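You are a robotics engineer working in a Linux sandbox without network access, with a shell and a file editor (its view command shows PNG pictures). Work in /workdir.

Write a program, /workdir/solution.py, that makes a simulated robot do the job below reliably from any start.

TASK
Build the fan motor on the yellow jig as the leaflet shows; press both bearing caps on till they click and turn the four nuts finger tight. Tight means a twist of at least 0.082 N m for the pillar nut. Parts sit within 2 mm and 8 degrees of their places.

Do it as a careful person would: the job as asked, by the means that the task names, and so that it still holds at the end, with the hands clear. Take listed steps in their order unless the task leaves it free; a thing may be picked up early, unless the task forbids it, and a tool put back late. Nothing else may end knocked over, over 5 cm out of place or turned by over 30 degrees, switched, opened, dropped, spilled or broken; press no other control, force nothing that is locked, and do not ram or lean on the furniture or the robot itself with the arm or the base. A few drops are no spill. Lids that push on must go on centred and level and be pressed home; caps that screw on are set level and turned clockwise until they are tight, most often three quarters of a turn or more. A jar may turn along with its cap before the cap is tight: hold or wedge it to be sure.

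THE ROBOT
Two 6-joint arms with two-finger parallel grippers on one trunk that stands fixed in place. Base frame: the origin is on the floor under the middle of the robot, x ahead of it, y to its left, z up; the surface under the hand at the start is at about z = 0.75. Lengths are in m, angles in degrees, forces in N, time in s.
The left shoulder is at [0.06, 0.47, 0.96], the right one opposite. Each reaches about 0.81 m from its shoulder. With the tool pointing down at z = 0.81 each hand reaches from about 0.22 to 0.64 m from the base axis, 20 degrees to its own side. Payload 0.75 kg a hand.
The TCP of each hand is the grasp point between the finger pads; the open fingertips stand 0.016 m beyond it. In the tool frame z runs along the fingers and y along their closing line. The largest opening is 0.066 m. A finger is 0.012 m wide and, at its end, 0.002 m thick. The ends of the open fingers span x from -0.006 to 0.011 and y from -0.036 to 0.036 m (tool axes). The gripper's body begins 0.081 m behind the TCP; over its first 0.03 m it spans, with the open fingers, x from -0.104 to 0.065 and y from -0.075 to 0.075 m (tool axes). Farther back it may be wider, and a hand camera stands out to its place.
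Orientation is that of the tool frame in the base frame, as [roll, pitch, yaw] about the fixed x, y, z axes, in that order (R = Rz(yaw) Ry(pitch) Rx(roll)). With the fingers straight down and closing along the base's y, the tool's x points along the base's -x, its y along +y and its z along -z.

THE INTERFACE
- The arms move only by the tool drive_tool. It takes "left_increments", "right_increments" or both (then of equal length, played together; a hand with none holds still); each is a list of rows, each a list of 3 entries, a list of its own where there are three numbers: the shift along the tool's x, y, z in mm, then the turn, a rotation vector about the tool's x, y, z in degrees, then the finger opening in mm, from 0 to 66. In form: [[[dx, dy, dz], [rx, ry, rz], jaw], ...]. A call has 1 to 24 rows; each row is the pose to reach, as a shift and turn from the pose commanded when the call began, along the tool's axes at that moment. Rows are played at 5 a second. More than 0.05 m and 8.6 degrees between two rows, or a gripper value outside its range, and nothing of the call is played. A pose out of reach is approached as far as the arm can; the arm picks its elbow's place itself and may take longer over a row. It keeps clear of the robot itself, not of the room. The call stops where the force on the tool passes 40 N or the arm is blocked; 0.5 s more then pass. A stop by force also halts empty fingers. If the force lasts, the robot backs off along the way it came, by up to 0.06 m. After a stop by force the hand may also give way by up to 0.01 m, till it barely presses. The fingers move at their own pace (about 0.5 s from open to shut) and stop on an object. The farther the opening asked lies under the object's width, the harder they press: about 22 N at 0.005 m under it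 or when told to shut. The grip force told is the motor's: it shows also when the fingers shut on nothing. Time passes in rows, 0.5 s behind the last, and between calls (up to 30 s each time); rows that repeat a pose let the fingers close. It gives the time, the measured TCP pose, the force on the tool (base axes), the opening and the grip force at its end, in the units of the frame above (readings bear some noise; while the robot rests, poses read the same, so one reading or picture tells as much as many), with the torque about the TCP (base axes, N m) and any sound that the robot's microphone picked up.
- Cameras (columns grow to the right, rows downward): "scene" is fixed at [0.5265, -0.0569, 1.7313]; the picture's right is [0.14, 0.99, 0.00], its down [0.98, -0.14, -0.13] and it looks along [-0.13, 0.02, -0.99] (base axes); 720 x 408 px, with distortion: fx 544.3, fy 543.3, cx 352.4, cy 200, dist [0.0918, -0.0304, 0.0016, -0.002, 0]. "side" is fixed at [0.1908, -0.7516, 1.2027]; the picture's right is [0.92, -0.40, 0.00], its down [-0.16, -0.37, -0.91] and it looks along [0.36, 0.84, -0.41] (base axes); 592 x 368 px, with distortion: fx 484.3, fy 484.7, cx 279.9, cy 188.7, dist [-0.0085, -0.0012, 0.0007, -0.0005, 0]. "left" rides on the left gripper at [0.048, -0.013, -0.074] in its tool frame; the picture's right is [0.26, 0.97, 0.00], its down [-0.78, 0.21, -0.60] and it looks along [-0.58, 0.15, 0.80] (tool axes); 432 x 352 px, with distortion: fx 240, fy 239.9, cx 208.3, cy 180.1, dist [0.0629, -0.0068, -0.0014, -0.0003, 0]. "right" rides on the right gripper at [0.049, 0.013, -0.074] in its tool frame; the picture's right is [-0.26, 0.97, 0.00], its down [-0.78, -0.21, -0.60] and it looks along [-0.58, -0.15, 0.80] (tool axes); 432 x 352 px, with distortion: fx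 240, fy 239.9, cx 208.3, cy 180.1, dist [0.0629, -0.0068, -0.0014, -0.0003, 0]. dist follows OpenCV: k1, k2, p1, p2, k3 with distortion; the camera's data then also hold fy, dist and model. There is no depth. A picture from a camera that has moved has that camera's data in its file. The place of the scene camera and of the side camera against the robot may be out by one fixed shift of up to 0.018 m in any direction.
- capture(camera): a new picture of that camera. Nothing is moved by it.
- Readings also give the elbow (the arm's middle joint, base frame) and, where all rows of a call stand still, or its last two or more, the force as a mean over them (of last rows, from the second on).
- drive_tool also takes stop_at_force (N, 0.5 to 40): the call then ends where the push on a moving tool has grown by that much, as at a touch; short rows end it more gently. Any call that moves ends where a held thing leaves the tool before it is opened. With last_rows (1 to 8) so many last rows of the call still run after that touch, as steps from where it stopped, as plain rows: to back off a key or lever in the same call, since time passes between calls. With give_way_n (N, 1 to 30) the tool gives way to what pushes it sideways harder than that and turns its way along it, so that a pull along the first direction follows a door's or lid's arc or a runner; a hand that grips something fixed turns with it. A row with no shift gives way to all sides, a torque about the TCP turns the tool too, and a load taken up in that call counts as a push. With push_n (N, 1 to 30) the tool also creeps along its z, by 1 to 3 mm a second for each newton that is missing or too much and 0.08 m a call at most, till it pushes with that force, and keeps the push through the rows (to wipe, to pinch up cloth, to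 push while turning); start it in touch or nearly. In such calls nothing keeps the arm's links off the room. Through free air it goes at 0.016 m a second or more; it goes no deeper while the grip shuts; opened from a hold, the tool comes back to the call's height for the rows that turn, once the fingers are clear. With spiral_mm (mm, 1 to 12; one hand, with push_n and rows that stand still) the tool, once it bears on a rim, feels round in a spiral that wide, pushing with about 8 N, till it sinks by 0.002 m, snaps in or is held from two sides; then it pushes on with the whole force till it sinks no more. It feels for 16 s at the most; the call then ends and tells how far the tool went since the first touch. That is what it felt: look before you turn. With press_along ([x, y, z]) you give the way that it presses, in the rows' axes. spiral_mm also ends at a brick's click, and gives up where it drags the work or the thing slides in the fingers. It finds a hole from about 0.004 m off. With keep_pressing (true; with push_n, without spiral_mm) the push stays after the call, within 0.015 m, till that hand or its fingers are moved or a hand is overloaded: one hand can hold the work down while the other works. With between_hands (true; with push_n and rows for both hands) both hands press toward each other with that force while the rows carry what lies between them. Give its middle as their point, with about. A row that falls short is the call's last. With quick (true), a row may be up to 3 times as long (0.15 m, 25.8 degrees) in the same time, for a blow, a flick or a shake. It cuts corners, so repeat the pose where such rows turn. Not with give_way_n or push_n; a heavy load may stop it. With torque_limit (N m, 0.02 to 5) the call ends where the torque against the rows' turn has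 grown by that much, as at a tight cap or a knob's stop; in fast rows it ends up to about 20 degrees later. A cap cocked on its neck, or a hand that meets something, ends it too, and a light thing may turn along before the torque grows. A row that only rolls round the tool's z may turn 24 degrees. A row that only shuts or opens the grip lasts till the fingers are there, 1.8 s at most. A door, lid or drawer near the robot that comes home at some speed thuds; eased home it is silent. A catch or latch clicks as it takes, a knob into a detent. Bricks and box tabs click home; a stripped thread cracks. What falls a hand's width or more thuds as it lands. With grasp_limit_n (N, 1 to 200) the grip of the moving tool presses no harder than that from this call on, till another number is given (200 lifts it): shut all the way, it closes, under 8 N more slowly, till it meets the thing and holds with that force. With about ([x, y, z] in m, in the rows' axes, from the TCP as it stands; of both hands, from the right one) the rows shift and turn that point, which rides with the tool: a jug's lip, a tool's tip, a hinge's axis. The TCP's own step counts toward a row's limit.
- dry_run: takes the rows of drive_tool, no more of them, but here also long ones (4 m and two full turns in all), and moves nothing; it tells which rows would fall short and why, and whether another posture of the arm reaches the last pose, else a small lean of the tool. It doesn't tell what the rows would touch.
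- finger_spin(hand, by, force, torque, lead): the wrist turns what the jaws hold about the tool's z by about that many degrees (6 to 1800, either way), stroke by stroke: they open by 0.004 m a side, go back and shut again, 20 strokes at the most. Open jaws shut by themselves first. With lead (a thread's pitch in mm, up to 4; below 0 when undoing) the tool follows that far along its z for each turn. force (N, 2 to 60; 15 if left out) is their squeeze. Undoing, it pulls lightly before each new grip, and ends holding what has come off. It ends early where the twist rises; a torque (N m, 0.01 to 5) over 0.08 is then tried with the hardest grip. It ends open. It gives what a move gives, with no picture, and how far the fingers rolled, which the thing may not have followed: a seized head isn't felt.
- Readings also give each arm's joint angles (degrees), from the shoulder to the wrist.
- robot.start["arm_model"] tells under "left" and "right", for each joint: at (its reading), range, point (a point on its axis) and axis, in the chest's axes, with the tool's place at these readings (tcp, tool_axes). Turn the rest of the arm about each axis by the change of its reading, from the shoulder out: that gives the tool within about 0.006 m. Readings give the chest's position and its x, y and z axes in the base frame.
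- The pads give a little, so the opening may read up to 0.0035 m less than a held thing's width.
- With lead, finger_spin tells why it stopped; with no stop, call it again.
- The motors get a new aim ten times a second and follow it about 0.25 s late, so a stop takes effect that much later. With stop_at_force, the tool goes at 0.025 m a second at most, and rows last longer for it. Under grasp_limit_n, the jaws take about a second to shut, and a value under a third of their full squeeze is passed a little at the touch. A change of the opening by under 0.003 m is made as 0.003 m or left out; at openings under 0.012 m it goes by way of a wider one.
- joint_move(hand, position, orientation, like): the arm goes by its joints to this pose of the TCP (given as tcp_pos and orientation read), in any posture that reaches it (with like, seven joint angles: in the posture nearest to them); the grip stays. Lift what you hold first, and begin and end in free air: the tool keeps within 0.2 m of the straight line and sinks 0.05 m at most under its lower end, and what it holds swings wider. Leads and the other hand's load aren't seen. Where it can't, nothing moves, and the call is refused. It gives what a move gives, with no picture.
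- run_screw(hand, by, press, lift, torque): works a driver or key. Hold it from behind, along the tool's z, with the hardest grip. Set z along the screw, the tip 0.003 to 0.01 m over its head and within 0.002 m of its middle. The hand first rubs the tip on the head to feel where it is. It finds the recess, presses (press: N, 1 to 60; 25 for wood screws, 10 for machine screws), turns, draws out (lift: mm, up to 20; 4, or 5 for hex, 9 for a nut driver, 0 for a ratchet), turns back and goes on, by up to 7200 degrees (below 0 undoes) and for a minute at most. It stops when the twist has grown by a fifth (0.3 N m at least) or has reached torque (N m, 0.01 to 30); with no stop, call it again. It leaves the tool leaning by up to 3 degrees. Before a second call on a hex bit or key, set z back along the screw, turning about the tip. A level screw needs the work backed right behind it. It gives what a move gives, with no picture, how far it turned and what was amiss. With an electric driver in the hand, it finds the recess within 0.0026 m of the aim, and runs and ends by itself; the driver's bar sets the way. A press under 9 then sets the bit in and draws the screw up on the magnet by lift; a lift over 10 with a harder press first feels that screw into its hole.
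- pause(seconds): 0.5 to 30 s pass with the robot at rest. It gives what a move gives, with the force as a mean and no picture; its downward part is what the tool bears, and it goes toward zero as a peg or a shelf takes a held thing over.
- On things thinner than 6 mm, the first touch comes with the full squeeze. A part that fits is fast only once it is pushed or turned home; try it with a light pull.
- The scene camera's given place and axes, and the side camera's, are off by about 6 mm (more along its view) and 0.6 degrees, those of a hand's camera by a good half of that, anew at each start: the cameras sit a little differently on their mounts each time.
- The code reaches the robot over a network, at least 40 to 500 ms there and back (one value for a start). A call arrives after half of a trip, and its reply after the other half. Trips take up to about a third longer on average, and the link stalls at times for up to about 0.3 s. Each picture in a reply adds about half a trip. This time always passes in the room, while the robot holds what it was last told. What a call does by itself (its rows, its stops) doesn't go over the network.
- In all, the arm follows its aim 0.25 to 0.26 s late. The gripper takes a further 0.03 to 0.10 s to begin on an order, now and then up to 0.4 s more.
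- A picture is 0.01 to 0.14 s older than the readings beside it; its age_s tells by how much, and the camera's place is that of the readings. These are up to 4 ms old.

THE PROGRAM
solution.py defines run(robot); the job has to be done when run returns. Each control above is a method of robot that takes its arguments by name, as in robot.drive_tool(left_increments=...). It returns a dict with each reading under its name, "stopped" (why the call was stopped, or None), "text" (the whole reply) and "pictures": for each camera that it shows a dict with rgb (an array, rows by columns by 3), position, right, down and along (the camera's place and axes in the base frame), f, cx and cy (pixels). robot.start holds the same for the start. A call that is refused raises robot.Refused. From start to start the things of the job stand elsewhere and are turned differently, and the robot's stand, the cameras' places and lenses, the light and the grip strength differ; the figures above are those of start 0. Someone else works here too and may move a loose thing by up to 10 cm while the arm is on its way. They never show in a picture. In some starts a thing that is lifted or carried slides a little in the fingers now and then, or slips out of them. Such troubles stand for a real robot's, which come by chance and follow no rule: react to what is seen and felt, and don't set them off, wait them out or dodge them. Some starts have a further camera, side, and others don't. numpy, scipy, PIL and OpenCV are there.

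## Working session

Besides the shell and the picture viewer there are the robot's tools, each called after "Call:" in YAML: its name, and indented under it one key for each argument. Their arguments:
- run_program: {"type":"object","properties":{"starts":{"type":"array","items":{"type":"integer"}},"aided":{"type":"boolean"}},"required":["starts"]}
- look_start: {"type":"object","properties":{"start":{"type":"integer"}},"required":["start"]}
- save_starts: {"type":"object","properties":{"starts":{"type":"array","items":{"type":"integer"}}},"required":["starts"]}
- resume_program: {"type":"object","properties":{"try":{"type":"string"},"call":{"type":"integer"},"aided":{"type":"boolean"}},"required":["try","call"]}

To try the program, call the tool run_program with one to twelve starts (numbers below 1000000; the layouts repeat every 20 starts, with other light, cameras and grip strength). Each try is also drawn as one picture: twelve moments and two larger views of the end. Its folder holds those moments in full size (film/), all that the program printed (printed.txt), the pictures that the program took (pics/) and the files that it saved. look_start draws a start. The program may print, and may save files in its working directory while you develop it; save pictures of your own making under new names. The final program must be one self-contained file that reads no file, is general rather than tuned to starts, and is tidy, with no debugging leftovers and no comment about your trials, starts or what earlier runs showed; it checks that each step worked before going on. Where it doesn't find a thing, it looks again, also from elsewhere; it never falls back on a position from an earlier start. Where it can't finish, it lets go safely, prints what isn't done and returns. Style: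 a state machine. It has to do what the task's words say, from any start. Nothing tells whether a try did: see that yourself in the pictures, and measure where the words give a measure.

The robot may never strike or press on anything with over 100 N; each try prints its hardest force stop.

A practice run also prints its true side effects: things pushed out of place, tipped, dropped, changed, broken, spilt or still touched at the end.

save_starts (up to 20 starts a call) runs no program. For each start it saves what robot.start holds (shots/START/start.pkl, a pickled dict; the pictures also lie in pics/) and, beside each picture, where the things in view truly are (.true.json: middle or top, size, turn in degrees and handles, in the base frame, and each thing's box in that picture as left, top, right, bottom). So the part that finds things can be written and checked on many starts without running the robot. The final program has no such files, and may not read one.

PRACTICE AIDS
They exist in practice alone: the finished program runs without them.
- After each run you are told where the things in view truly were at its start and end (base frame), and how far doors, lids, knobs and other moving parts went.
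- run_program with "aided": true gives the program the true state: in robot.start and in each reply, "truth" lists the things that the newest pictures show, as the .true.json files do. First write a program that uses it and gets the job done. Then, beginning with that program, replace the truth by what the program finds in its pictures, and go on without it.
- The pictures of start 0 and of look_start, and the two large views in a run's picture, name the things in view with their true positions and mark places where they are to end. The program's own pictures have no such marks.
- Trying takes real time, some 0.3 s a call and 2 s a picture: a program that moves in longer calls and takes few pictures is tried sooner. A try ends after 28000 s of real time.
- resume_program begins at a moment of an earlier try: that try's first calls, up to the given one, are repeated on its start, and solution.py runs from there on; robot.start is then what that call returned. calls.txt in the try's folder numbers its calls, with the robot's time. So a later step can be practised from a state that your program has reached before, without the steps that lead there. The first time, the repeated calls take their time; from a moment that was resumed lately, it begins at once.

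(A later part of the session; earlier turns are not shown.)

```bash
cd /workdir; cat src/c_arm.py src/d_parts.py
```

```text
# ---- The arms ----

UPPER_ARM, FOREARM, HAND = np.array([60., 0., 300.]), 300., 199.7
CAMERA_MOUNT = {'left': ([-31.15, -24.0, 72.46], [50.5, -12.9, -73.3]),
                'right': ([-25.68, -33.4, 100.8], [50.5, 12.9, -73.3])}
OPEN = 66.
# How the joints trail their command: degrees per mm/degree of lever, degrees, and N m per degree.
SAG = np.array([0, .13, .07, .08, .1, 0])
FRICTION, LOAD_FRICTION = np.array([.17, 0, .3, .15, .15, .15]), np.array([0, .095, 0, 0, 0, 0])
STIFFNESS = np.array([.75, 4.6, 4., 1.36, .65, .18])
PRESS_STIFFNESS = np.array([1.5, 4.3, 4.2, 1.4, 1.2, 1.])
NUDGES = np.stack(np.meshgrid(*[np.linspace(-1.5, 1.5, 7)] * 3), -1).reshape(-1, 3)
# The errors of an arm's readings: six joint offsets, then a shift and a turn at the tool, and the same at the bench.
USUAL_ERRORS = np.r_[[0] * 6, -2.45, [0] * 11]
ERROR_SPREAD = np.r_[.7, .3, .5, 2.5, 2.5, 2.5, .6, .6, .6, .3, .3, .3, 10, 10, 5, .3, .3, 2.5]
STRAY = np.diag(np.r_[[.5] * 3, [.15] * 3] ** 2)
PIVOT = np.array([500., 0., 760.])
TO_DEGREES = np.diag(np.r_[1, 1, 1, np.degrees([1, 1, 1])])


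def finger_edges(side):
    m = np.array([1, side, 1])
    return (Shape().line([10.9, 0, 16.1] * m, [1, 0, 16.1] * m, 14)
            .line([10.9, 1.63, 16.1] * m, [19.5, 23.74, -30] * m, 40)
            .line([1, 0, 16.1] * m, [-19.05, 5.47, -40] * m, 40))


def skin(sections, step):
    """Points on a solid whose cross-sections (z, x0, x1, y0, y1) are rectangles."""
    sections, points = np.array(sections, float), []
    for z in np.linspace(sections[0, 0], sections[-1, 0], int(np.ptp(sections[:, 0]) / step) + 2):
        x0, x1, y0, y1 = (np.interp(z, sections[:, 0], column) for column in sections.T[1:])
        x, y = np.meshgrid(*(np.linspace(a, b, int((b - a) / step) + 2) for a, b in ((x0, x1), (y0, y1))))
        rim = (x == x0) | (x == x1) | (y == y0) | (y == y1) | (z == sections[-1, 0])
        points.append(np.c_[x[rim], y[rim], np.full(rim.sum(), z)])
    return np.concatenate(points)


FINGER = [(-72, -18, 18, 7.5, 25), (-52, -24, 28, 7, 26), (-44, -21.5, 30, 6.7, 26), (-36, -18.5, 27.5, 6, 24.6),
          (16.1, 1, 10.9, 0, 1.6)]
FINGER_SKIN = skin(FINGER, 2.5)
HAND_SKIN = np.r_[skin([(-115, -28, 28, -76, 76), (-72, -20, 20, -72, 72)], 6),
                  skin([(-98, 20, 68, -28, 28), (-68, 38, 62, -26, 26)], 6),
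                  skin([(-150, -105, -28, -28, 28), (-95, -105, -55, -28, 28)], 8),
                  skin([(-240, -35, 35, -35, 35), (-115, -30, 30, -30, 30)], 10)]
PINCH = np.array([5.9, 0, 14.])


def finger_solid(side):
    m = np.array([1, side, 1])
    blade = [[11.5, -.6, 16.7], [.4, -.6, 16.7], [11.5, 2.2, 16.7], [.4, 2.2, 16.7],
             [22.3, 5.7, -40], [22.3, 28.5, -40], [-20.5, 4.9, -40], [-20.5, 27, -40],
             [-27, 7, -60], [-27, 27, -60], [21, 8, -72], [21, 28, -72]]
    knee = [[x, y, z] for x, z in ((21, -34), (30, -43), (32, -50), (28, -58), (15, -62), (15, -36)) for y in (6, 28)]
    return Shape().hull(blade * m).hull(knee * m)


FINGERS = {side: finger_solid(side) for side in (1, -1)}


def fingers(tool, gap):
    return [Body(FINGERS[s], p=(0, s * gap / 2, 0), parent=tool) for s in (1, -1)]


def hand_skin(gap, load=None):
    """Points on a hand and on what it holds, in the tool's frame."""
    finger = FINGER_SKIN + [0, gap / 2, 0]
    held = np.zeros((0, 3))
    if load is not None:
        held = np.r_[load.shape.points, [[0, 0, load.shape.slabs[:, 5].min()]]] @ load.R.T + load.p
    return np.r_[finger, finger * [1, -1, 1], HAND_SKIN, held]


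def clearance(R, p, points, bodies, least=25.):
    """The least distance between some bodies and these points of a hand at a pose."""
    X = points @ R.T + p
    for body in bodies:
        A, b = body.world()
        slabs = body.shape.slabs
        if X[:, 2].min() < b[2] + slabs[:, 6].max() + 40 * (1 - A[2, 2]) + least:
            P = (X - b) @ A
            wide = (np.abs(slabs[:, :2]).max(1) + slabs[:, 2]).max() + least
            near = (np.abs(P[:, 0]) < wide) & (np.abs(P[:, 1]) < wide) & (P[:, 2] < slabs[:, 6].max() + least)
            least = body.shape.distance(P[near]).min(initial=least)
    return least


class Trouble(Exception):
    """Something hasn't gone as it should."""


class Lost(Trouble):
    """A part isn't where it should be."""


class Slip(Lost):
    """What the fingers held has left them."""


class Arm:
    """One arm: its kinematics, what the camera has shown of their errors, and moves that allow for its friction."""
    just_driven = None

    def __init__(self, robot, name):
        self.robot, self.name = robot, name
        self.side = 1 if name == 'right' else -1
        self.shoulder = np.array([60., -470. * self.side, 960.])
        self.errors, self.doubt = USUAL_ERRORS, np.diag(ERROR_SPREAD ** 2)
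        self.marks, self.stray = [], np.zeros(6)
        self.jaw, self.load, self.weight, self.clicks = OPEN, None, 0., 0
        self.take(robot.start)
        self.goal = self.aim = self.q
        self.sense, self.trim, self.way = np.zeros(6), np.zeros((2, 6)), np.zeros(6)
        self.told_mount = self.mount_in(robot.start['pictures'][name])
        self.mount = self.find_mount(robot.start['pictures'][name])

    def forward(self, q):
        """The tool's axes and place at these joint angles, and their slopes (mm and degrees per degree)."""
        s = self.side
        R1 = Rz(s * q[0])
        R3 = R1 @ Ry(q[1] + q[2])
        elbow = self.shoulder + R1 @ Ry(q[1]) @ UPPER_ARM
        wrist = elbow + R3[:, 2] * FOREARM
        R5 = R3 @ Rz(s * q[3]) @ Ry(q[4])
        p = wrist + R5[:, 2] * HAND
        axes = np.array([s * UP, R1[:, 1], R1[:, 1], s * R3[:, 2], R5[:, 1], s * R5[:, 2]])
        levers = p - np.array([self.shoulder, self.shoulder, elbow, wrist, wrist, wrist])
        return R5 @ Rz(s * q[5]), p, np.c_[np.radians(np.cross(axes, levers)), axes].T

    def inverse(self, R, p):
        """The joint angles for a pose; beyond the reach, those of the stretched arm."""
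        w = p - R[:, 2] * HAND - self.shoulder
        a, b = np.linalg.norm(UPPER_ARM), FOREARM
        bend = np.arccos(np.clip((w @ w - a * a - b * b) / (2 * a * b), -1, 1))
        crook = np.arctan2(UPPER_ARM[0], UPPER_ARM[2])
        q1 = np.degrees(np.arctan2(np.hypot(*w[:2]), w[2]) - np.arctan2(b * np.sin(bend), a + b * np.cos(bend)) - crook)
        q2 = np.degrees(bend + crook)
        M = (Rz(bearing(w)) @ Ry(q1 + q2)).T @ R
        return np.array([self.side * bearing(w), q1, q2, self.side * bearing(M[:, 2]), slant(M),
                         self.side * bearing([-M[2, 0], M[2, 1]])])

    def take(self, reply):
        """Note the readings of a reply."""
        n = self.name
        self.read(np.delete(reply[n + '_joint angles'], 2),
                  Rot.from_euler('xyz', reply[n + '_orientation'], degrees=True).as_matrix(),
                  np.array(reply[n + '_tcp_pos']) * 1000)
        self.gap = reply[n + '_finger_gap'] * 1000
        self.force = np.array(reply.get(n + '_mean force', reply[n + '_wrist_force']))
        self.torque = np.array(reply[n + '_wrist_torque'])
        self.clicks += any(sound in str(reply.get('heard')) for sound in ('snap', 'click'))

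    def read(self, q, R, p):
        A, b, J = self.forward(q)
        self.q = q + np.linalg.solve(J.T @ J + np.eye(6), J.T @ np.r_[p - b, to_rv(R @ A.T)])

    def pose(self, q=None):
        """Where the tool truly is at these joint readings."""
        e, bench = self.errors, rv(self.errors[15:])
        R, p, _ = self.forward((self.q if q is None else q) + e[:6])
        return (rv(self.stray[3:]) @ bench @ R @ rv(e[9:12]),
                bench @ (p + R @ e[6:9] - PIVOT) + PIVOT + e[12:15] + self.stray[:3])

    def joints(self, R, p):
        """The joint readings at which the tool truly has this pose."""
        e, bench = self.errors, rv(self.errors[15:])
        A = bench.T @ rv(self.stray[3:]).T @ R @ rv(e[9:12]).T
        return self.inverse(A, bench.T @ (p - PIVOT - e[12:15] - self.stray[:3]) + PIVOT - A @ e[6:9]) - e[:6]

    def slopes(self, q):
        """How the tool's true pose changes with each of the errors."""
        R, p, J = self.forward(q + self.errors[:6])
        none, one = np.zeros((3, 3)), np.eye(3)
        return np.c_[J, np.block([[R, none, one, np.radians(np.cross(one, p - PIVOT)).T], [none, R, none, one]])]

    def surprise(self, q, tool):
        """How far a tool frame that was seen lies from where the readings put it."""
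        R, p = self.pose(q)
        return np.r_[tool.p - p, to_rv(tool.R @ R.T)]

    def command(self, q, sense):
        """The command that brings the joints to q against gravity and, in the sense that they move, friction."""
        load = -self.forward(q)[2][2]
        trim = self.trim[0] * (1 - sense) / 2 + self.trim[1] * (1 + sense) / 2
        give = self.weight * np.degrees(load) / 1000 / STIFFNESS
        return q - load * SAG - give + (FRICTION + np.abs(load) * LOAD_FRICTION + .35 * np.abs(give)) * sense - trim

    def head_for(self, q):
        self.sense = np.clip(self.sense + (q - self.goal) / .08, -1, 1)
        self.goal = q
        return self.command(q, self.sense)

    def retrim(self):
        """Allow for what the joints, in the sense that they moved, have ended off their goal."""
        self.trim[(self.sense > 0) * 1, range(6)] += np.clip(self.q - self.goal, -.5, .5) * .3
        self.trim = np.clip(self.trim, -.8, .8)

    def miss(self, R, p, point=PINCH):
        """How far a point of the tool is from where a pose would have it."""
        A, b = self.pose()
        return A @ point + b - R @ point - p

    def strain(self, q):
        """How far the shoulder's command has to lead it to raise the arm here."""
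        return (q - self.command(q, -np.ones(6)))[1] - self.trim[0, 1]

    def jump(self, q):
        """A short move through free air by an absolute command, which is more exact than rows are."""
        aim = self.head_for(q)
        R, p, _ = self.forward(aim)
        try:
            self.take(self.robot.joint_move(hand=self.name, position=list(p / 1000), like=list(np.insert(aim, 2, 0)),
                                            orientation=list(Rot.from_matrix(R).as_euler('xyz', degrees=True))))
            self.aim, Arm.just_driven = aim, None
        except self.robot.Refused:
            self.follow([q])

    def halt(self):
        """Stay where the arm has got to."""
        self.goal, self.aim, self.sense = self.q, self.q, np.zeros(6)
        self.jump(self.q)

    def way_down(self, q, height, point):
        """The joints' travel that sinks a point by this height, with a slight turn so that no joint stands still."""
        R, _, J = self.forward(q)
        ways = np.c_[-height * UP - np.cross(np.radians(NUDGES), R @ point), NUDGES] @ np.linalg.inv(J).T
        lively = np.minimum(np.abs(ways) / [.25, .4, .5, .7, .7, .3], 1).min(1)
        way = ways[np.argmax(lively - .15 * np.linalg.norm(NUDGES, axis=1))]
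        return way / max(np.abs(way).max() / 10, 1)

    def settle(self, R, p, across, along, point=PINCH, height=8):
        """Come down on a pose, again if need be, till a point of the tool is this near its place. Returns the miss."""
        if np.linalg.norm(self.pose()[1] - p) > height + 8:
            self.go(R, p + (height + 3) * UP, pace=10)
        shift = np.zeros(3)
        for k in range(4):
            q = self.joints(R, p + shift)
            way = self.way_down(q, height, point)
            self.jump(q - way)
            self.jump(q)
            miss = self.miss(R, p, point)
            if np.hypot(*miss[:2]) < across and abs(miss[2]) < along:
                break
            self.retrim()
            shift -= np.clip(miss, -4, 4) * (.65 if k == 0 else .35)
        self.way = way / height
        return miss

    def sink(self, depth):
        """Go on down the way that the arm has settled, so that no joint turns back."""
        self.follow([self.goal + self.way * d for d in np.linspace(0, depth, int(depth / 3) + 2)[1:]])

    def drive(self, aims, jaws=None, **options):
        """Play joint commands, one a row."""
        jaws = np.broadcast_to(self.jaw if jaws is None else jaws, len(aims))
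        for k in range(0, len(aims), 24):
            A, b, _ = self.forward(self.aim)
            poses = [self.forward(q)[:2] for q in aims[k:k + 24]]
            rows = [[list(A.T @ (p - b)), list(to_rv(A.T @ R)), float(jaw)] for (R, p), jaw in zip(poses, jaws[k:])]
            reply = self.robot.drive_tool(**{self.name + '_increments': rows}, **options)
            self.take(reply)
            self.aim, self.jaw, Arm.just_driven = aims[k + len(rows) - 1], rows[-1][2], self
            if reply['stopped'] or np.abs(self.q - self.aim).max() > 9:
                self.halt()
                why = str(reply['stopped'])
                raise (Slip if 'left the tool' in why else Trouble)(f'the {self.name} arm stopped short: {why}')

    def follow(self, path, jaws=None, **options):
        """Go through these joint readings, one a row, with each joint's friction taken up ahead of it."""
        aims = [self.head_for(q) for q in path]
        rows, openings, last = [], [], self.aim
        for q, jaw in zip(aims, np.broadcast_to(self.jaw if jaws is None else jaws, len(aims))):
            n = self.rows_between(last, q, 44, 7.5)
            rows += [last + (q - last) * (k + 1) / n for k in range(n)]
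            openings += [jaw] * n
            last = q
        self.drive(rows, openings, **options)

    def rows_between(self, q0, q1, mm, degrees):
        rates = [self.forward(q)[2] @ (q1 - q0) for q in np.linspace(q0, q1, 1 if np.abs(q1 - q0).max() < 5 else 5)]
        return int(max(max(np.linalg.norm(r[:3]) / mm, np.linalg.norm(r[3:]) / degrees) for r in rates)) + 1

    def line(self, R, p, pace, start=None):
        """Joint readings along a straight way to a pose, at pace mm a row, slowing toward the end."""
        A, b = start or self.pose(self.goal)
        turn = to_rv(R @ A.T)
        n = int(max(np.linalg.norm(p - b) / pace, np.linalg.norm(turn) / min(pace, 6))) + 1
        steps = np.r_[np.ones(n - 1), .6, .3, .1]
        return [self.joints(rv(turn * t) @ A, b + (p - b) * t) for t in np.cumsum(steps) / steps.sum()]

    def go(self, R, p, pace=12, jaw=None):
        self.follow(self.line(R, p, pace), jaw)

    def swing(self, q0, q1):
        """Joint readings along a steady turn of the joints, slowing toward the end."""
        steps = np.r_[.5, np.ones(self.rows_between(q0, q1, 32, 7) - 1), .6, .3, .1]
        return [q0 + (q1 - q0) * t for t in np.cumsum(steps) / steps.sum()]

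    def grip(self, jaw, **options):
        self.drive([self.aim] * 2, jaw, **options)

    def mount_in(self, pic):
        """The camera's axes and place against the tool's readings, as a picture's data give them."""
        R, p, _ = self.forward(self.q)
        return R.T @ camera_axes(pic), R.T @ (np.array(pic['position']) * 1000 - p)

    def find_mount(self, pic):
        """Where the camera truly sits on the gripper, from the open fingers in its picture."""
        camera = Frame(rv(CAMERA_MOUNT[self.name][0]), CAMERA_MOUNT[self.name][1]).loosen(4, .35)
        sightings = [(View(pic, camera), [Body(finger_edges(s), p=(0, s * self.gap / 2, 0)) for s in (1, -1)])]
        search(sightings, camera, tries=2000)
        fit(sightings, [camera], spans=(4, 3, 2, 1.5))
        return camera.fix()

    def look(self):
        """A view from the hand's camera. Its data also tell how far the joints have crept since the last readings."""
        pic = self.robot.capture(camera=self.name)['pictures'][self.name]
        if Arm.just_driven is self:
            self.told_mount, Arm.just_driven = self.mount_in(pic), None
        R = camera_axes(pic) @ self.told_mount[0].T
        self.read(self.q, R, np.array(pic['position']) * 1000 - R @ self.told_mount[1])
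        tool = Frame()
        view = View(pic, Frame(self.mount.R, self.mount.p, tool), fingers(tool, self.gap))
        view.tool, view.arm, view.q = tool, self, self.q
        return self.expect(view)

    def expect(self, view, spread=1):
        """Set a view's tool frame to what the readings make of it, as loose as the arm's errors are unknown."""
        slopes, keep = self.slopes(view.q), 0
        if self.marks:
            keep = np.exp(-np.linalg.norm(view.q - self.marks[-1][0]) / 60)
            slopes = slopes - keep * self.slopes(self.marks[-1][0])
        cov, to_radians = slopes @ self.doubt @ slopes.T + (1.25 - keep ** 2) * STRAY, np.linalg.inv(TO_DEGREES)
        view.tool.R, view.tool.p = self.pose(view.q)
        view.tool.believe(to_radians @ cov @ to_radians * spread ** 2)
        return view

    def learn(self, view):
        """Fit the errors to the poses that the camera has shown; what is left over at the newest is kept as well."""
        self.marks = [mark for mark in self.marks if np.linalg.norm(mark[0] - view.q) > 8][-24:] + [(view.q, view.tool)]
        self.stray = np.zeros(6)
        for leniency in (np.inf, 40, 20):
            H, g = np.diag(ERROR_SPREAD ** -2), (USUAL_ERRORS - self.errors) / ERROR_SPREAD ** 2
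            for q, tool in self.marks:
                miss, slopes = self.surprise(q, tool), self.slopes(q)
                info = np.linalg.inv(TO_DEGREES @ tool.cov @ TO_DEGREES + STRAY)
                gain = slopes.T @ info / (1 + miss @ info @ miss / leniency)
                H, g = H + gain @ slopes, g + gain @ miss
            self.doubt = np.linalg.inv(H)
            self.errors = self.errors + self.doubt @ g
        self.stray = self.surprise(view.q, view.tool)
# ---- The jig and the motor's parts ----

ROD_PITCH, ROD_RADIUS, ROD_TOP, JIG_TOP, SHAFT_TOP = 22.5, 2.25, 95.3, 23.8, 96.9


def jig_shape():
    s = Shape(3).block(50.3, 6.8, 0, JIG_TOP).ring(6.3, JIG_TOP)
    for at in corners(ROD_PITCH):
        s.wall(ROD_RADIUS, JIG_TOP, ROD_TOP - 3, at).slab(ROD_RADIUS, JIG_TOP, ROD_TOP, at=at)
    return s


def plate(z0, z1, hole=0., corner=5.4, bore=2.9):
    s = Shape(2).block(29.05, corner, z0, z1, hole)
    for at in corners(ROD_PITCH):
        s.ring(bore, z1, at)
    return s


def nut_shape():
    s = Shape().ring(2.35, 17.8)
    tips = [Rz(60 * k) @ [6.83, 0, 0] for k in range(6)]
    for a, b in zip(tips, np.roll(tips, 1, 0)):
        s.line(a, b).line(a + 17.8 * UP, b + 17.8 * UP).line(a, a + 17.8 * UP)
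    return s.slab(5.9, 0, 17.8).hull([a * .98 + z * UP for a in tips for z in (.1, 17.7)])


class Kind(NamedTuple):
    """A kind of thing. Its period is the turn that leaves it alike (0 if round). Its patch is a ring (inner and outer
    radius, height) that shows its colour, which is given against the mat's as brightness, red less blue, and green
    less the two. Its stand is how high the tray holds it; its weight (N) is given where the arm feels it."""
    shape: Shape
    count: int
    period: int
    radius: float
    patch: tuple
    colour: tuple
    stand: float = 0
    weight: float = 0


KINDS = {
    'jig': Kind(jig_shape(), 1, 90, 68, (10, 45, JIG_TOP), (.14, 1.47, .28)),
    'rear bell': Kind(plate(0, 19.5, 25.2).slab(29, 0, 3.7, 5.4, 4.8).ring(25.2, 19.5).ring(25.2, 3.9).ring(8.45, 4.6),
                      1, 90, 39, (10, 27, 11), (-.9, .28, -.01), weight=.6),
    'front bell': Kind(plate(0, 19.8).ring(8.55, 21.5).ring(4.85, 19.8), 1, 90, 39, (10, 27, 16), (.4, .34, .01),
                       weight=.6),
    'stator': Kind(plate(0, 19.7, corner=5, bore=2.8).slab(23, 19.7, 27, hole=18), 1, 90, 39, (18.5, 22.5, 26),
                   (-.45, 1.39, 0), stand=10.1, weight=3.6),
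    'armature': Kind(Shape(2).tube(17.5, 0, 21.7).wall(3.55, 21.7, 94.5).ring(2.4, SHAFT_TOP).slab(3.5, -31, SHAFT_TOP),
                     1, 0, 17.5, (5, 16, 20), (.13, .42, .03), stand=34.3, weight=2),
    'bush': Kind(Shape().ring(6.6, 10.4).ring(4, 10.4).wall(7.25, 3, 8).ring(6.6, 0)
                 .slab(6.6, 0, 10.4).slab(7.25, 2.5, 8.5), 2, 0, 7.25, (2, 6.5, 6), (-.63, 1.1, .15)),
    'felt': Kind(Shape().tube(11.4, 0, 7.1, 7.8).ring(7.8, 0), 2, 0, 11.4, (8.3, 11, 6), (.64, .39, .03)),
    'cap': Kind(Shape().tube(14.7, 0, 12.6, 5.75), 2, 0, 14.7, (6.5, 13.5, 12), (.08, .51, .04)),
    'spacer': Kind(Shape().tube(7.5, 0, 13, 4.4), 1, 0, 7.5, (4.5, 7, 11), (.37, .41, .04)),
    'washer': Kind(Shape().tube(6.4, 0, 2.2, 3.3), 4, 0, 6.4, (3.5, 6, 2), (-.22, 1.04, -.23), stand=10.4),
    'nut': Kind(nut_shape(), 4, 60, 6.8, (0, 5, 10), (-.8, 1.35, .32), stand=1.8),
}
ARMATURE_BLOCK = Shape().slab(25, 0, 31)
FOOT = {'stator': 8.}
```

```bash
cd /workdir; cat src/a_geo.py src/b_vis.py
```

```text
"""Build the fan motor on the yellow jig.

The hands' cameras find the jig and the parts by fitting models of them to the edges in the pictures; the same fits
correct the arms' readings. A state machine then takes the leaflet's steps in turn: it picks the part, centres it over
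its guide under the other hand's camera, lowers it and checks its seat; it presses each cap till it clicks, and turns
each nut down till it withstands the twist. Lengths are in mm and angles in degrees.
"""
from contextlib import suppress
from enum import Enum, auto
from itertools import product
from typing import NamedTuple

import cv2
import numpy as np
from scipy.spatial import ConvexHull, cKDTree
from scipy.spatial.transform import Rotation as Rot


# ---- Geometry ----

UP = np.array([0., 0., 1.])


def unit(v):
    return v / np.maximum(np.linalg.norm(v, axis=-1, keepdims=True), 1e-12)


def rv(v):
    """The rotation matrix of a rotation vector in degrees."""
    return cv2.Rodrigues(np.radians(np.asarray(v, float)))[0]


def to_rv(R):
    return Rot.from_matrix(R).as_rotvec(degrees=True)


def Ry(a):
    c, s = np.cos(np.radians(a)), np.sin(np.radians(a))
    return np.array([[c, 0, s], [0, 1, 0], [-s, 0, c]])


def Rz(a):
    c, s = np.cos(np.radians(a)), np.sin(np.radians(a))
    return np.array([[c, -s, 0], [s, c, 0], [0, 0, 1]])


def wrap(a, period=360):
    return (a + period / 2) % period - period / 2


def bearing(v):
    return np.degrees(np.arctan2(v[1], v[0]))


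def slant(R):
    """How many degrees a frame's z leans from the vertical."""
    return np.degrees(np.arccos(np.clip(R[2, 2], -1, 1)))


def attitude(heading, tilt):
    """The tool's axes with its closing line level and its fingers pointing down and, by tilt, along heading."""
    return Rz(heading) @ Ry(180 - tilt)


def corners(k):
    return [(k, k), (-k, k), (-k, -k), (k, -k)]
# ---- Models of solids, and fitting them to the edges in pictures ----

class Frame:
    """A rigid frame (mm). It may ride on a parent; with a prior, a fit may move it."""

    def __init__(self, R=None, p=(0, 0, 0), parent=None):
        self.R = np.eye(3) if R is None else np.array(R, float)
        self.p = np.array(p, float)
        self.parent = parent
        self.prior = None
        self.cov = None

    def world(self):
        if self.parent is None:
            return self.R, self.p
        R, p = self.parent.world()
        return R @ self.R, R @ self.p + p

    def chain(self):
        return [self] + (self.parent.chain() if self.parent else [])

    def loosen(self, shift, turn):
        """Let a fit move the frame: spreads in mm and degrees, along the parent's axes."""
        sigma = np.r_[np.broadcast_to(shift, 3), np.radians(np.broadcast_to(turn, 3))]
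        return self.believe(np.diag(sigma ** 2))

    def believe(self, cov):
        self.prior = (self.R.copy(), self.p.copy(), np.linalg.inv(cov))
        return self

    def fix(self):
        self.prior = None
        return self

    def nudge(self, d):
        self.p = self.p + d[:3]
        self.R = Rot.from_rotvec(d[3:]).as_matrix() @ self.R

    def offset(self):
        R, p, _ = self.prior
        return np.r_[self.p - p, Rot.from_matrix(self.R @ R.T).as_rotvec()]

    def move_to(self, parent):
        R, p = self.world()
        A, b = parent.world() if parent else (np.eye(3), np.zeros(3))
        self.R, self.p, self.parent = A.T @ R, A.T @ (p - b), parent
        return self


class Shape:
    """What a camera can see of a solid: its rims, the outlines of its round walls, and what it hides."""

    def __init__(self, step=1.5):
        self.step = step
        self.points, self.tangents = np.zeros((0, 3)), np.zeros((0, 3))
        self.walls, self.slabs = np.zeros((0, 5)), np.zeros((0, 7))
        self.hulls = []

    def _count(self, length):
        return max(2, int(round(length / self.step)))

    def line(self, a, b, n=None):
        a, b = np.array(a, float), np.array(b, float)
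        n = n or self._count(np.linalg.norm(b - a))
        t = (np.arange(n)[:, None] + .5) / n
        self.points = np.r_[self.points, a + t * (b - a)]
        self.tangents = np.r_[self.tangents, np.tile((b - a) / n, (n, 1))]
        return self

    def ring(self, r, z, at=(0, 0), arc=(0, 360)):
        span = np.radians(arc[1] - arc[0])
        n = self._count(r * span)
        a = np.radians(arc[0]) + span * (np.arange(n) + .5) / n
        c, s = np.cos(a), np.sin(a)
        self.points = np.r_[self.points, np.c_[at[0] + r * c, at[1] + r * s, z + 0 * a]]
        self.tangents = np.r_[self.tangents, np.c_[-s, c, 0 * a] * r * span / n]
        return self

    def square(self, half, corner, z):
        k = half - corner
        for turn in (0, 90, 180, 270):
            A = Rz(turn)
            self.line(A @ [half, -k, z], A @ [half, k, z])
            if corner > 1:
                self.ring(corner, z, (A @ [k, k, 0])[:2], (turn, turn + 90))
        return self

    def wall(self, r, z0, z1, at=(0, 0)):
        n = self._count(z1 - z0)
        z = z0 + (z1 - z0) * (np.arange(n) + .5) / n
        self.walls = np.r_[self.walls, [[at[0], at[1], h, r, (z1 - z0) / n] for h in z]]
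        return self

    def slab(self, half, z0, z1, corner=None, hole=0., at=(0, 0)):
        self.slabs = np.r_[self.slabs, [[at[0], at[1], half, half if corner is None else corner, hole, z0, z1]]]
        return self

    def tube(self, r, z0, z1, hole=0., at=(0, 0)):
        self.ring(r, z0, at).ring(r, z1, at).wall(r, z0, z1, at).slab(r, z0, z1, hole=hole, at=at)
        return self.ring(hole, z1, at) if hole else self

    def block(self, half, corner, z0, z1, hole=0.):
        self.square(half, corner, z1).slab(half, z0, z1, corner, hole).square(half, corner, z0)
        for at in corners(half - corner):
            self.wall(corner, z0, z1, at)
        return self

    def hull(self, points):
        self.hulls.append(np.unique(ConvexHull(points).equations.round(6), axis=0))
        return self

    def edges(self, eye):
        """Edge points and tangents, with the walls' outlines as seen from the eye."""
        w = self.walls
        if not len(w):
            return self.points, self.tangents
        d = eye[:2] - w[:, :2]
        a = np.arctan2(d[:, 1], d[:, 0])
        b = np.arccos(np.minimum(w[:, 3] / np.maximum(np.hypot(*d.T), 1e-6), 1))
        a, w = np.r_[a + b, a - b], np.r_[w, w]
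        P = w[:, :3] + w[:, 3:4] * np.c_[np.cos(a), np.sin(a), 0 * a]
        return np.r_[self.points, P], np.r_[self.tangents, w[:, 4:5] * UP]

    def hides(self, P, eye):
        """Which of these points the solid hides from the eye."""
        D = eye - P
        D[np.abs(D) < 1e-6] = 1e-6
        hidden = np.zeros(len(P), bool)
        if len(self.slabs):
            s = self.slabs[:, None, :]
            ta, tb = (s[..., 5] + .15 - P[:, 2]) / D[:, 2], (s[..., 6] - .15 - P[:, 2]) / D[:, 2]
            ox, oy = P[:, 0] - s[..., 0], P[:, 1] - s[..., 1]
            dd = D[:, 0] ** 2 + D[:, 1] ** 2
            mid = -(ox * D[:, 0] + oy * D[:, 1]) / dd
            outer = (s[..., 2] - s[..., 3]) * 1.4143 + s[..., 3]
            chord = np.sqrt(np.maximum(mid ** 2 + (outer ** 2 - ox ** 2 - oy ** 2) / dd, 0))
            t0 = np.maximum(np.maximum(np.minimum(ta, tb), mid - chord), 0)
            t1 = np.minimum(np.minimum(np.maximum(ta, tb), mid + chord), 1)
            k, i = np.nonzero(t1 > t0)
            t = t0[k, i, None] + (t1 - t0)[k, i, None] * np.linspace(0, 1, 11)
            x, y = ox[k, i, None] + t * D[i, :1], oy[k, i, None] + t * D[i, 1:2]
            half, corner, hole = self.slabs[k, 2:5].T[..., None]
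            qx, qy = np.abs(x) - half + corner, np.abs(y) - half + corner
            depth = corner - np.hypot(np.maximum(qx, 0), np.maximum(qy, 0)) - np.minimum(np.maximum(qx, qy), 0)
            hidden[i[((depth > .12) & ((np.hypot(x, y) > hole + .12) | (hole == 0))).any(1)]] = True
        for planes in self.hulls:
            out, rate = P @ planes[:, :3].T + planes[:, 3], D @ planes[:, :3].T
            t = -out / np.where(np.abs(rate) < 1e-9, 1e-9, rate)
            hidden |= np.where(rate < 0, t, 0).max(1, initial=0) < np.where(rate >= 0, t, 1).min(1, initial=1)
        return hidden

    def distance(self, P):
        """How far each of these points lies outside the solid's slabs."""
        s = self.slabs[:, None, :]
        x, y = P[:, 0] - s[..., 0], P[:, 1] - s[..., 1]
        qx, qy = np.abs(x) - s[..., 2] + s[..., 3], np.abs(y) - s[..., 2] + s[..., 3]
        out = np.hypot(np.maximum(qx, 0), np.maximum(qy, 0)) + np.minimum(np.maximum(qx, qy), 0) - s[..., 3]
        out = np.maximum(out, np.where(s[..., 4] > 0, s[..., 4] - np.hypot(x, y), -99))
        over = np.maximum(s[..., 5] - P[:, 2], P[:, 2] - s[..., 6])
        distances = np.hypot(np.maximum(out, 0), np.maximum(over, 0)) + np.minimum(np.maximum(out, over), 0)
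        return distances.min(0, initial=99)


class Body(Frame):
    """A shape at a place."""

    def __init__(self, shape, R=None, p=(0, 0, 0), parent=None, name=''):
        super().__init__(R, p, parent)
        self.shape, self.name = shape, name


def camera_axes(pic):
    u, _, v = np.linalg.svd(np.c_[pic['right'], pic['down'], pic['along']])
    return u @ v


def unhidden(X, eye, bodies):
    """Which of these points none of the bodies hides from the eye."""
    seen = np.ones(len(X), bool)
    for b in bodies:
        R, p = b.world()
        if seen.any():
            seen[seen] = ~b.shape.hides((X[seen] - p) @ R, (eye - p) @ R)
    return seen


class View:
    """A picture, its lens and the frame of its camera."""

    def __init__(self, pic, frame, screens=()):
        self.rgb = pic['rgb']
        self.frame, self.screens, self.likenesses = frame, list(screens), {}
        self.focal = np.array([pic['f'], pic.get('fy', pic['f'])])
        self.centre = np.array([pic['cx'], pic['cy']])
        self.dist = np.array(pic.get('dist', np.zeros(5)), float)
        self.size = np.array(self.rgb.shape[1::-1])
        img = cv2.GaussianBlur(self.rgb.astype(np.float32), (0, 0), .6)
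        self.img = img
        level = cv2.GaussianBlur(img.mean(2), (0, 0), 2.)[..., None] + 25
        slopes = []
        for dx, dy in ((1, 0), (0, 1)):
            g = cv2.Scharr(img, cv2.CV_32F, dx, dy) / 32
            shade = (g * img).sum(2, keepdims=True) / ((img * img).sum(2, keepdims=True) + 1) * img
            slopes.append((shade + 2.5 * (g - shade)) / level)
        self.gx, self.gy = slopes

    def local(self, X):
        R, p = self.frame.world()
        return (X - p) @ R

    def pixels(self, C):
        xy = C[..., :2] / np.maximum(C[..., 2:], 1e-3)
        xy = np.clip(xy, -2, 2)
        x, y = xy[..., 0], xy[..., 1]
        k1, k2, p1, p2, k3 = self.dist
        r2 = x * x + y * y
        rr = np.minimum(r2, 1.6)
        k = 1 + rr * (k1 + rr * (k2 + rr * k3))
        return np.stack([x * k + 2 * p1 * x * y + p2 * (r2 + 2 * x * x),
                         y * k + p1 * (r2 + 2 * y * y) + 2 * p2 * x * y], -1) * self.focal + self.centre

    def project(self, X):
        return self.pixels(self.local(np.asarray(X, float)))

    def inside(self, uv, margin=2):
        return ((uv > margin) & (uv < self.size - 1 - margin)).all(-1)

    @staticmethod
    def sample(img, uv):
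        flat = np.ascontiguousarray(uv, np.float32).reshape(-1, uv.shape[-2] if uv.ndim > 2 else 1, 2)
        out = [cv2.remap(img, flat[k:k + 30000], None, cv2.INTER_LINEAR) for k in range(0, len(flat), 30000)]
        return np.concatenate(out).reshape(uv.shape[:-1] + img.shape[2:])

    def strength(self, uv, n):
        """How clear an edge with normal n is at these pixels."""
        gx, gy = self.sample(self.gx, uv), self.sample(self.gy, uv)
        nx, ny = n[..., :1].astype(np.float32), n[..., 1:].astype(np.float32)
        across, along = gx * nx + gy * ny, gy * nx - gx * ny
        return np.sqrt((across * across).sum(-1)) - .8 * np.sqrt((along * along).sum(-1))

    def clear(self, X, bodies):
        return unhidden(X, self.frame.world()[1], list(bodies) + [s for s in self.screens if s not in bodies])


class Edges:
    """The edge points of some bodies that a view shows, and where the picture has them."""

    def __init__(self, view, bodies, others=()):
        self.view, self.bodies = view, bodies
        eye = view.frame.world()[1]
        P, X, T, who = [], [], [], []
        for k, b in enumerate(bodies):
            R, p = b.world()
            a, t = b.shape.edges((eye - p) @ R)
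            P.append(a), X.append(a @ R.T + p), T.append(t @ R.T), who.append(np.full(len(a), k))
        P, X, T, who = map(np.concatenate, (P, X, T, who))
        C = view.local(X)
        uv = view.pixels(C)
        keep = (C[:, 2] > 15) & view.inside(uv, 3)
        keep[keep] = view.clear(X[keep], list(bodies) + [b for b in others if b not in bodies])
        self.P, self.who, self.uv = P[keep], who[keep], uv[keep]
        t = view.project(X[keep] + T[keep] * .5) - view.project(X[keep] - T[keep] * .5)
        self.share = np.minimum(np.linalg.norm(t, axis=1) / 3, 1.3)
        self.normal = unit(t) @ [[0, 1], [-1, 0]]
        self.target, self.weight = self.uv, np.zeros(len(self.uv))

    def seek(self, span):
        """Look along each normal, up to span pixels, for the edge."""
        if not len(self.uv):
            return self
        s = np.arange(-np.ceil(span) - .5, np.ceil(span) + 1, .5)
        at = self.uv[:, None] + s[:, None] * self.normal[:, None]
        m = self.view.strength(at, self.normal[:, None])
        a, b, c = m[:, :-2], m[:, 1:-1], m[:, 2:]
        clarity = np.maximum(b, 0) ** 2 / (b * b + .05 ** 2)
        score = np.where((b >= a) & (b > c), clarity * np.sqrt(np.abs(b)) * np.exp(-(s[1:-1] / span) ** 2 * 1.5), 0)
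        k, i = score.argmax(1), np.arange(len(m))
        fine = .25 * (a[i, k] - c[i, k]) / np.minimum(a[i, k] - 2 * b[i, k] + c[i, k], -1e-9)
        self.target = self.uv + (s[1:-1][k] + np.clip(fine, -.3, .3))[:, None] * self.normal
        self.weight = np.where(score[i, k] > 0, clarity[i, k], 0) * self.share
        return self

    def points(self):
        X = np.empty_like(self.P)
        for k, b in enumerate(self.bodies):
            R, p = b.world()
            X[self.who == k] = self.P[self.who == k] @ R.T + p
        return X

    def misses(self, X=None):
        return ((self.view.project(self.points() if X is None else X) - self.target) * self.normal).sum(1)

    def signs(self, frame):
        """1 where a frame carries the edge point, -1 where it carries the camera, 0 where both or neither."""
        return np.array([frame in b.chain() for b in self.bodies], float)[self.who] - (frame in self.view.frame.chain())

    def rows(self, free):
        """The misses in pixels and their slopes against the free frames."""
        X = self.points()
        C = self.view.local(X)
        n = self.normal * self.view.focal / C[:, 2:]
        g = np.c_[n, -(n * C[:, :2]).sum(1) / C[:, 2]] @ self.view.frame.world()[0].T
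        J = np.zeros((len(X), 6 * len(free)))
        for j, f in enumerate(free):
            sign = self.signs(f)
            i = np.nonzero(sign)[0]
            A = f.parent.world()[0] if f.parent else np.eye(3)
            J[i, 6 * j:6 * j + 6] = sign[i, None] * np.c_[g[i] @ A, np.cross(X[i] - f.world()[1], g[i]) @ A]
        return self.misses(X), J

    def agreement(self):
        """The share of the expected edges that the picture shows, and their length in pixels."""
        total = self.share.sum()
        return self.weight[np.abs(self.misses()) < .9].sum() / max(total, 1e-6), 3 * total


def fit(sightings, free, others=(), spans=(5, 3, 2, 1.5)):
    """Move the free frames till the bodies' edges lie on those in the pictures. sightings: (view, bodies)."""
    for span in spans:
        found = [Edges(view, bodies, others).seek(span) for view, bodies in sightings]
        for scale in (span * .6, span * .4, span * .3):
            H, g = np.zeros((6 * len(free),) * 2), np.zeros(6 * len(free))
            for e in found:
                r, J = e.rows(free)
                w = e.weight / (1 + (r / scale) ** 2) ** 2 / max(scale, .8) ** 2
                H += J.T @ (J * w[:, None])
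                g += J.T @ (w * r)
            for j, f in enumerate(free):
                k = slice(6 * j, 6 * j + 6)
                H[k, k] += f.prior[2]
                g[k] += f.prior[2] @ f.offset()
            cov = np.linalg.inv(H)
            step = -cov @ g
            for j, f in enumerate(free):
                k = slice(6 * j, 6 * j + 6)
                f.nudge(step[k])
                f.cov = cov[k, k]
    return found


BINS = 8


def nearest_edges(view):
    """For each direction of an edge's normal and each pixel: the nearest pixel with such an edge."""
    if not hasattr(view, 'nearest'):
        xx, yy, xy = (view.gx ** 2).sum(2), (view.gy ** 2).sum(2), (view.gx * view.gy).sum(2)
        angle = .5 * np.arctan2(2 * xy, xx - yy)
        size = np.sqrt(np.hypot(xx - yy, 2 * xy)) * 4000
        ridge = cv2.Canny((size * np.cos(angle)).astype(np.int16), (size * np.sin(angle)).astype(np.int16),
                          110, 200, L2gradient=True) > 0
        view.nearest = np.zeros((BINS, *angle.shape, 2), np.int16)
        for k in range(BINS):
            on = ridge & (np.abs(np.cos(angle - k * np.pi / BINS)) > np.cos(.85 * np.pi / BINS))
            on[0, 0] = True
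            label = cv2.distanceTransformWithLabels((~on).astype(np.uint8), cv2.DIST_L2, 3,
                                                    labelType=cv2.DIST_LABEL_PIXEL)[1]
            view.nearest[k] = np.argwhere(on)[:, ::-1][label - 1]
    return view.nearest


def search(sightings, frame, others=(), tries=200):
    """Try many poses of a frame within its prior, draw each toward the pictures' edges and keep the best."""
    sets = []
    for view, bodies in sightings:
        e = Edges(view, bodies, others)
        sign = e.signs(frame)
        share = e.share * (sign != 0)
        if share.sum() > 3:
            i = np.unique(np.searchsorted(np.cumsum(share), np.linspace(.001, .999, 320) * share.sum()))
            bins = np.round(np.arctan2(*e.normal[i].T[::-1]) / np.pi * BINS).astype(int) % BINS
            slopes = e.rows([frame])[1]
            sets.append((view, e.points()[i], sign[i[0]], slopes[i], e.normal[i], bins, share.sum() / len(i)))
    info, now, origin = frame.prior[2], frame.offset(), frame.world()[1]
    axes = frame.parent.world()[0] if frame.parent else np.eye(3)
    D = np.random.default_rng(0).standard_normal((tries, 6)) @ np.linalg.cholesky(np.linalg.inv(info)).T - now
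    D[0] = 0
    for scale in (14, 10, 7, 5, 4, 4, 3, 2.5, 2, 1.5, 1.5) if sets else ():
        H, g = np.tile(info, (len(D), 1, 1)), (D + now) @ info
        score = -.5 * (g * (D + now)).sum(1)
        shift, turn = D[:, None, :3] @ axes.T, Rot.from_rotvec(D[:, 3:] @ axes.T).as_matrix()
        for view, X, sign, J, normal, bins, share in sets:
            moved = (X - origin) @ turn.transpose(0, 2, 1) + shift if sign > 0 else (X - origin - shift) @ turn
            at = view.project(moved + origin)
            x, y = np.moveaxis(np.clip(np.round(at), 0, view.size - 1).astype(int), 2, 0)
            miss = at - nearest_edges(view)[bins, y, x]
            near = share / (1 + (miss ** 2).sum(2) / scale ** 2) ** 2
            H += (near @ (J[:, :, None] * J[:, None]).reshape(-1, 36)).reshape(-1, 6, 6) / scale ** 2
            g += (near * (miss * normal).sum(2)) @ J / scale ** 2
            score += near.sum(1)
        D -= np.linalg.solve(H, g[..., None])[..., 0]
        if scale <= 4:
            D = D[np.argsort(-score)[:len(D) // 2 + 1]]
    frame.nudge(D[0])
```

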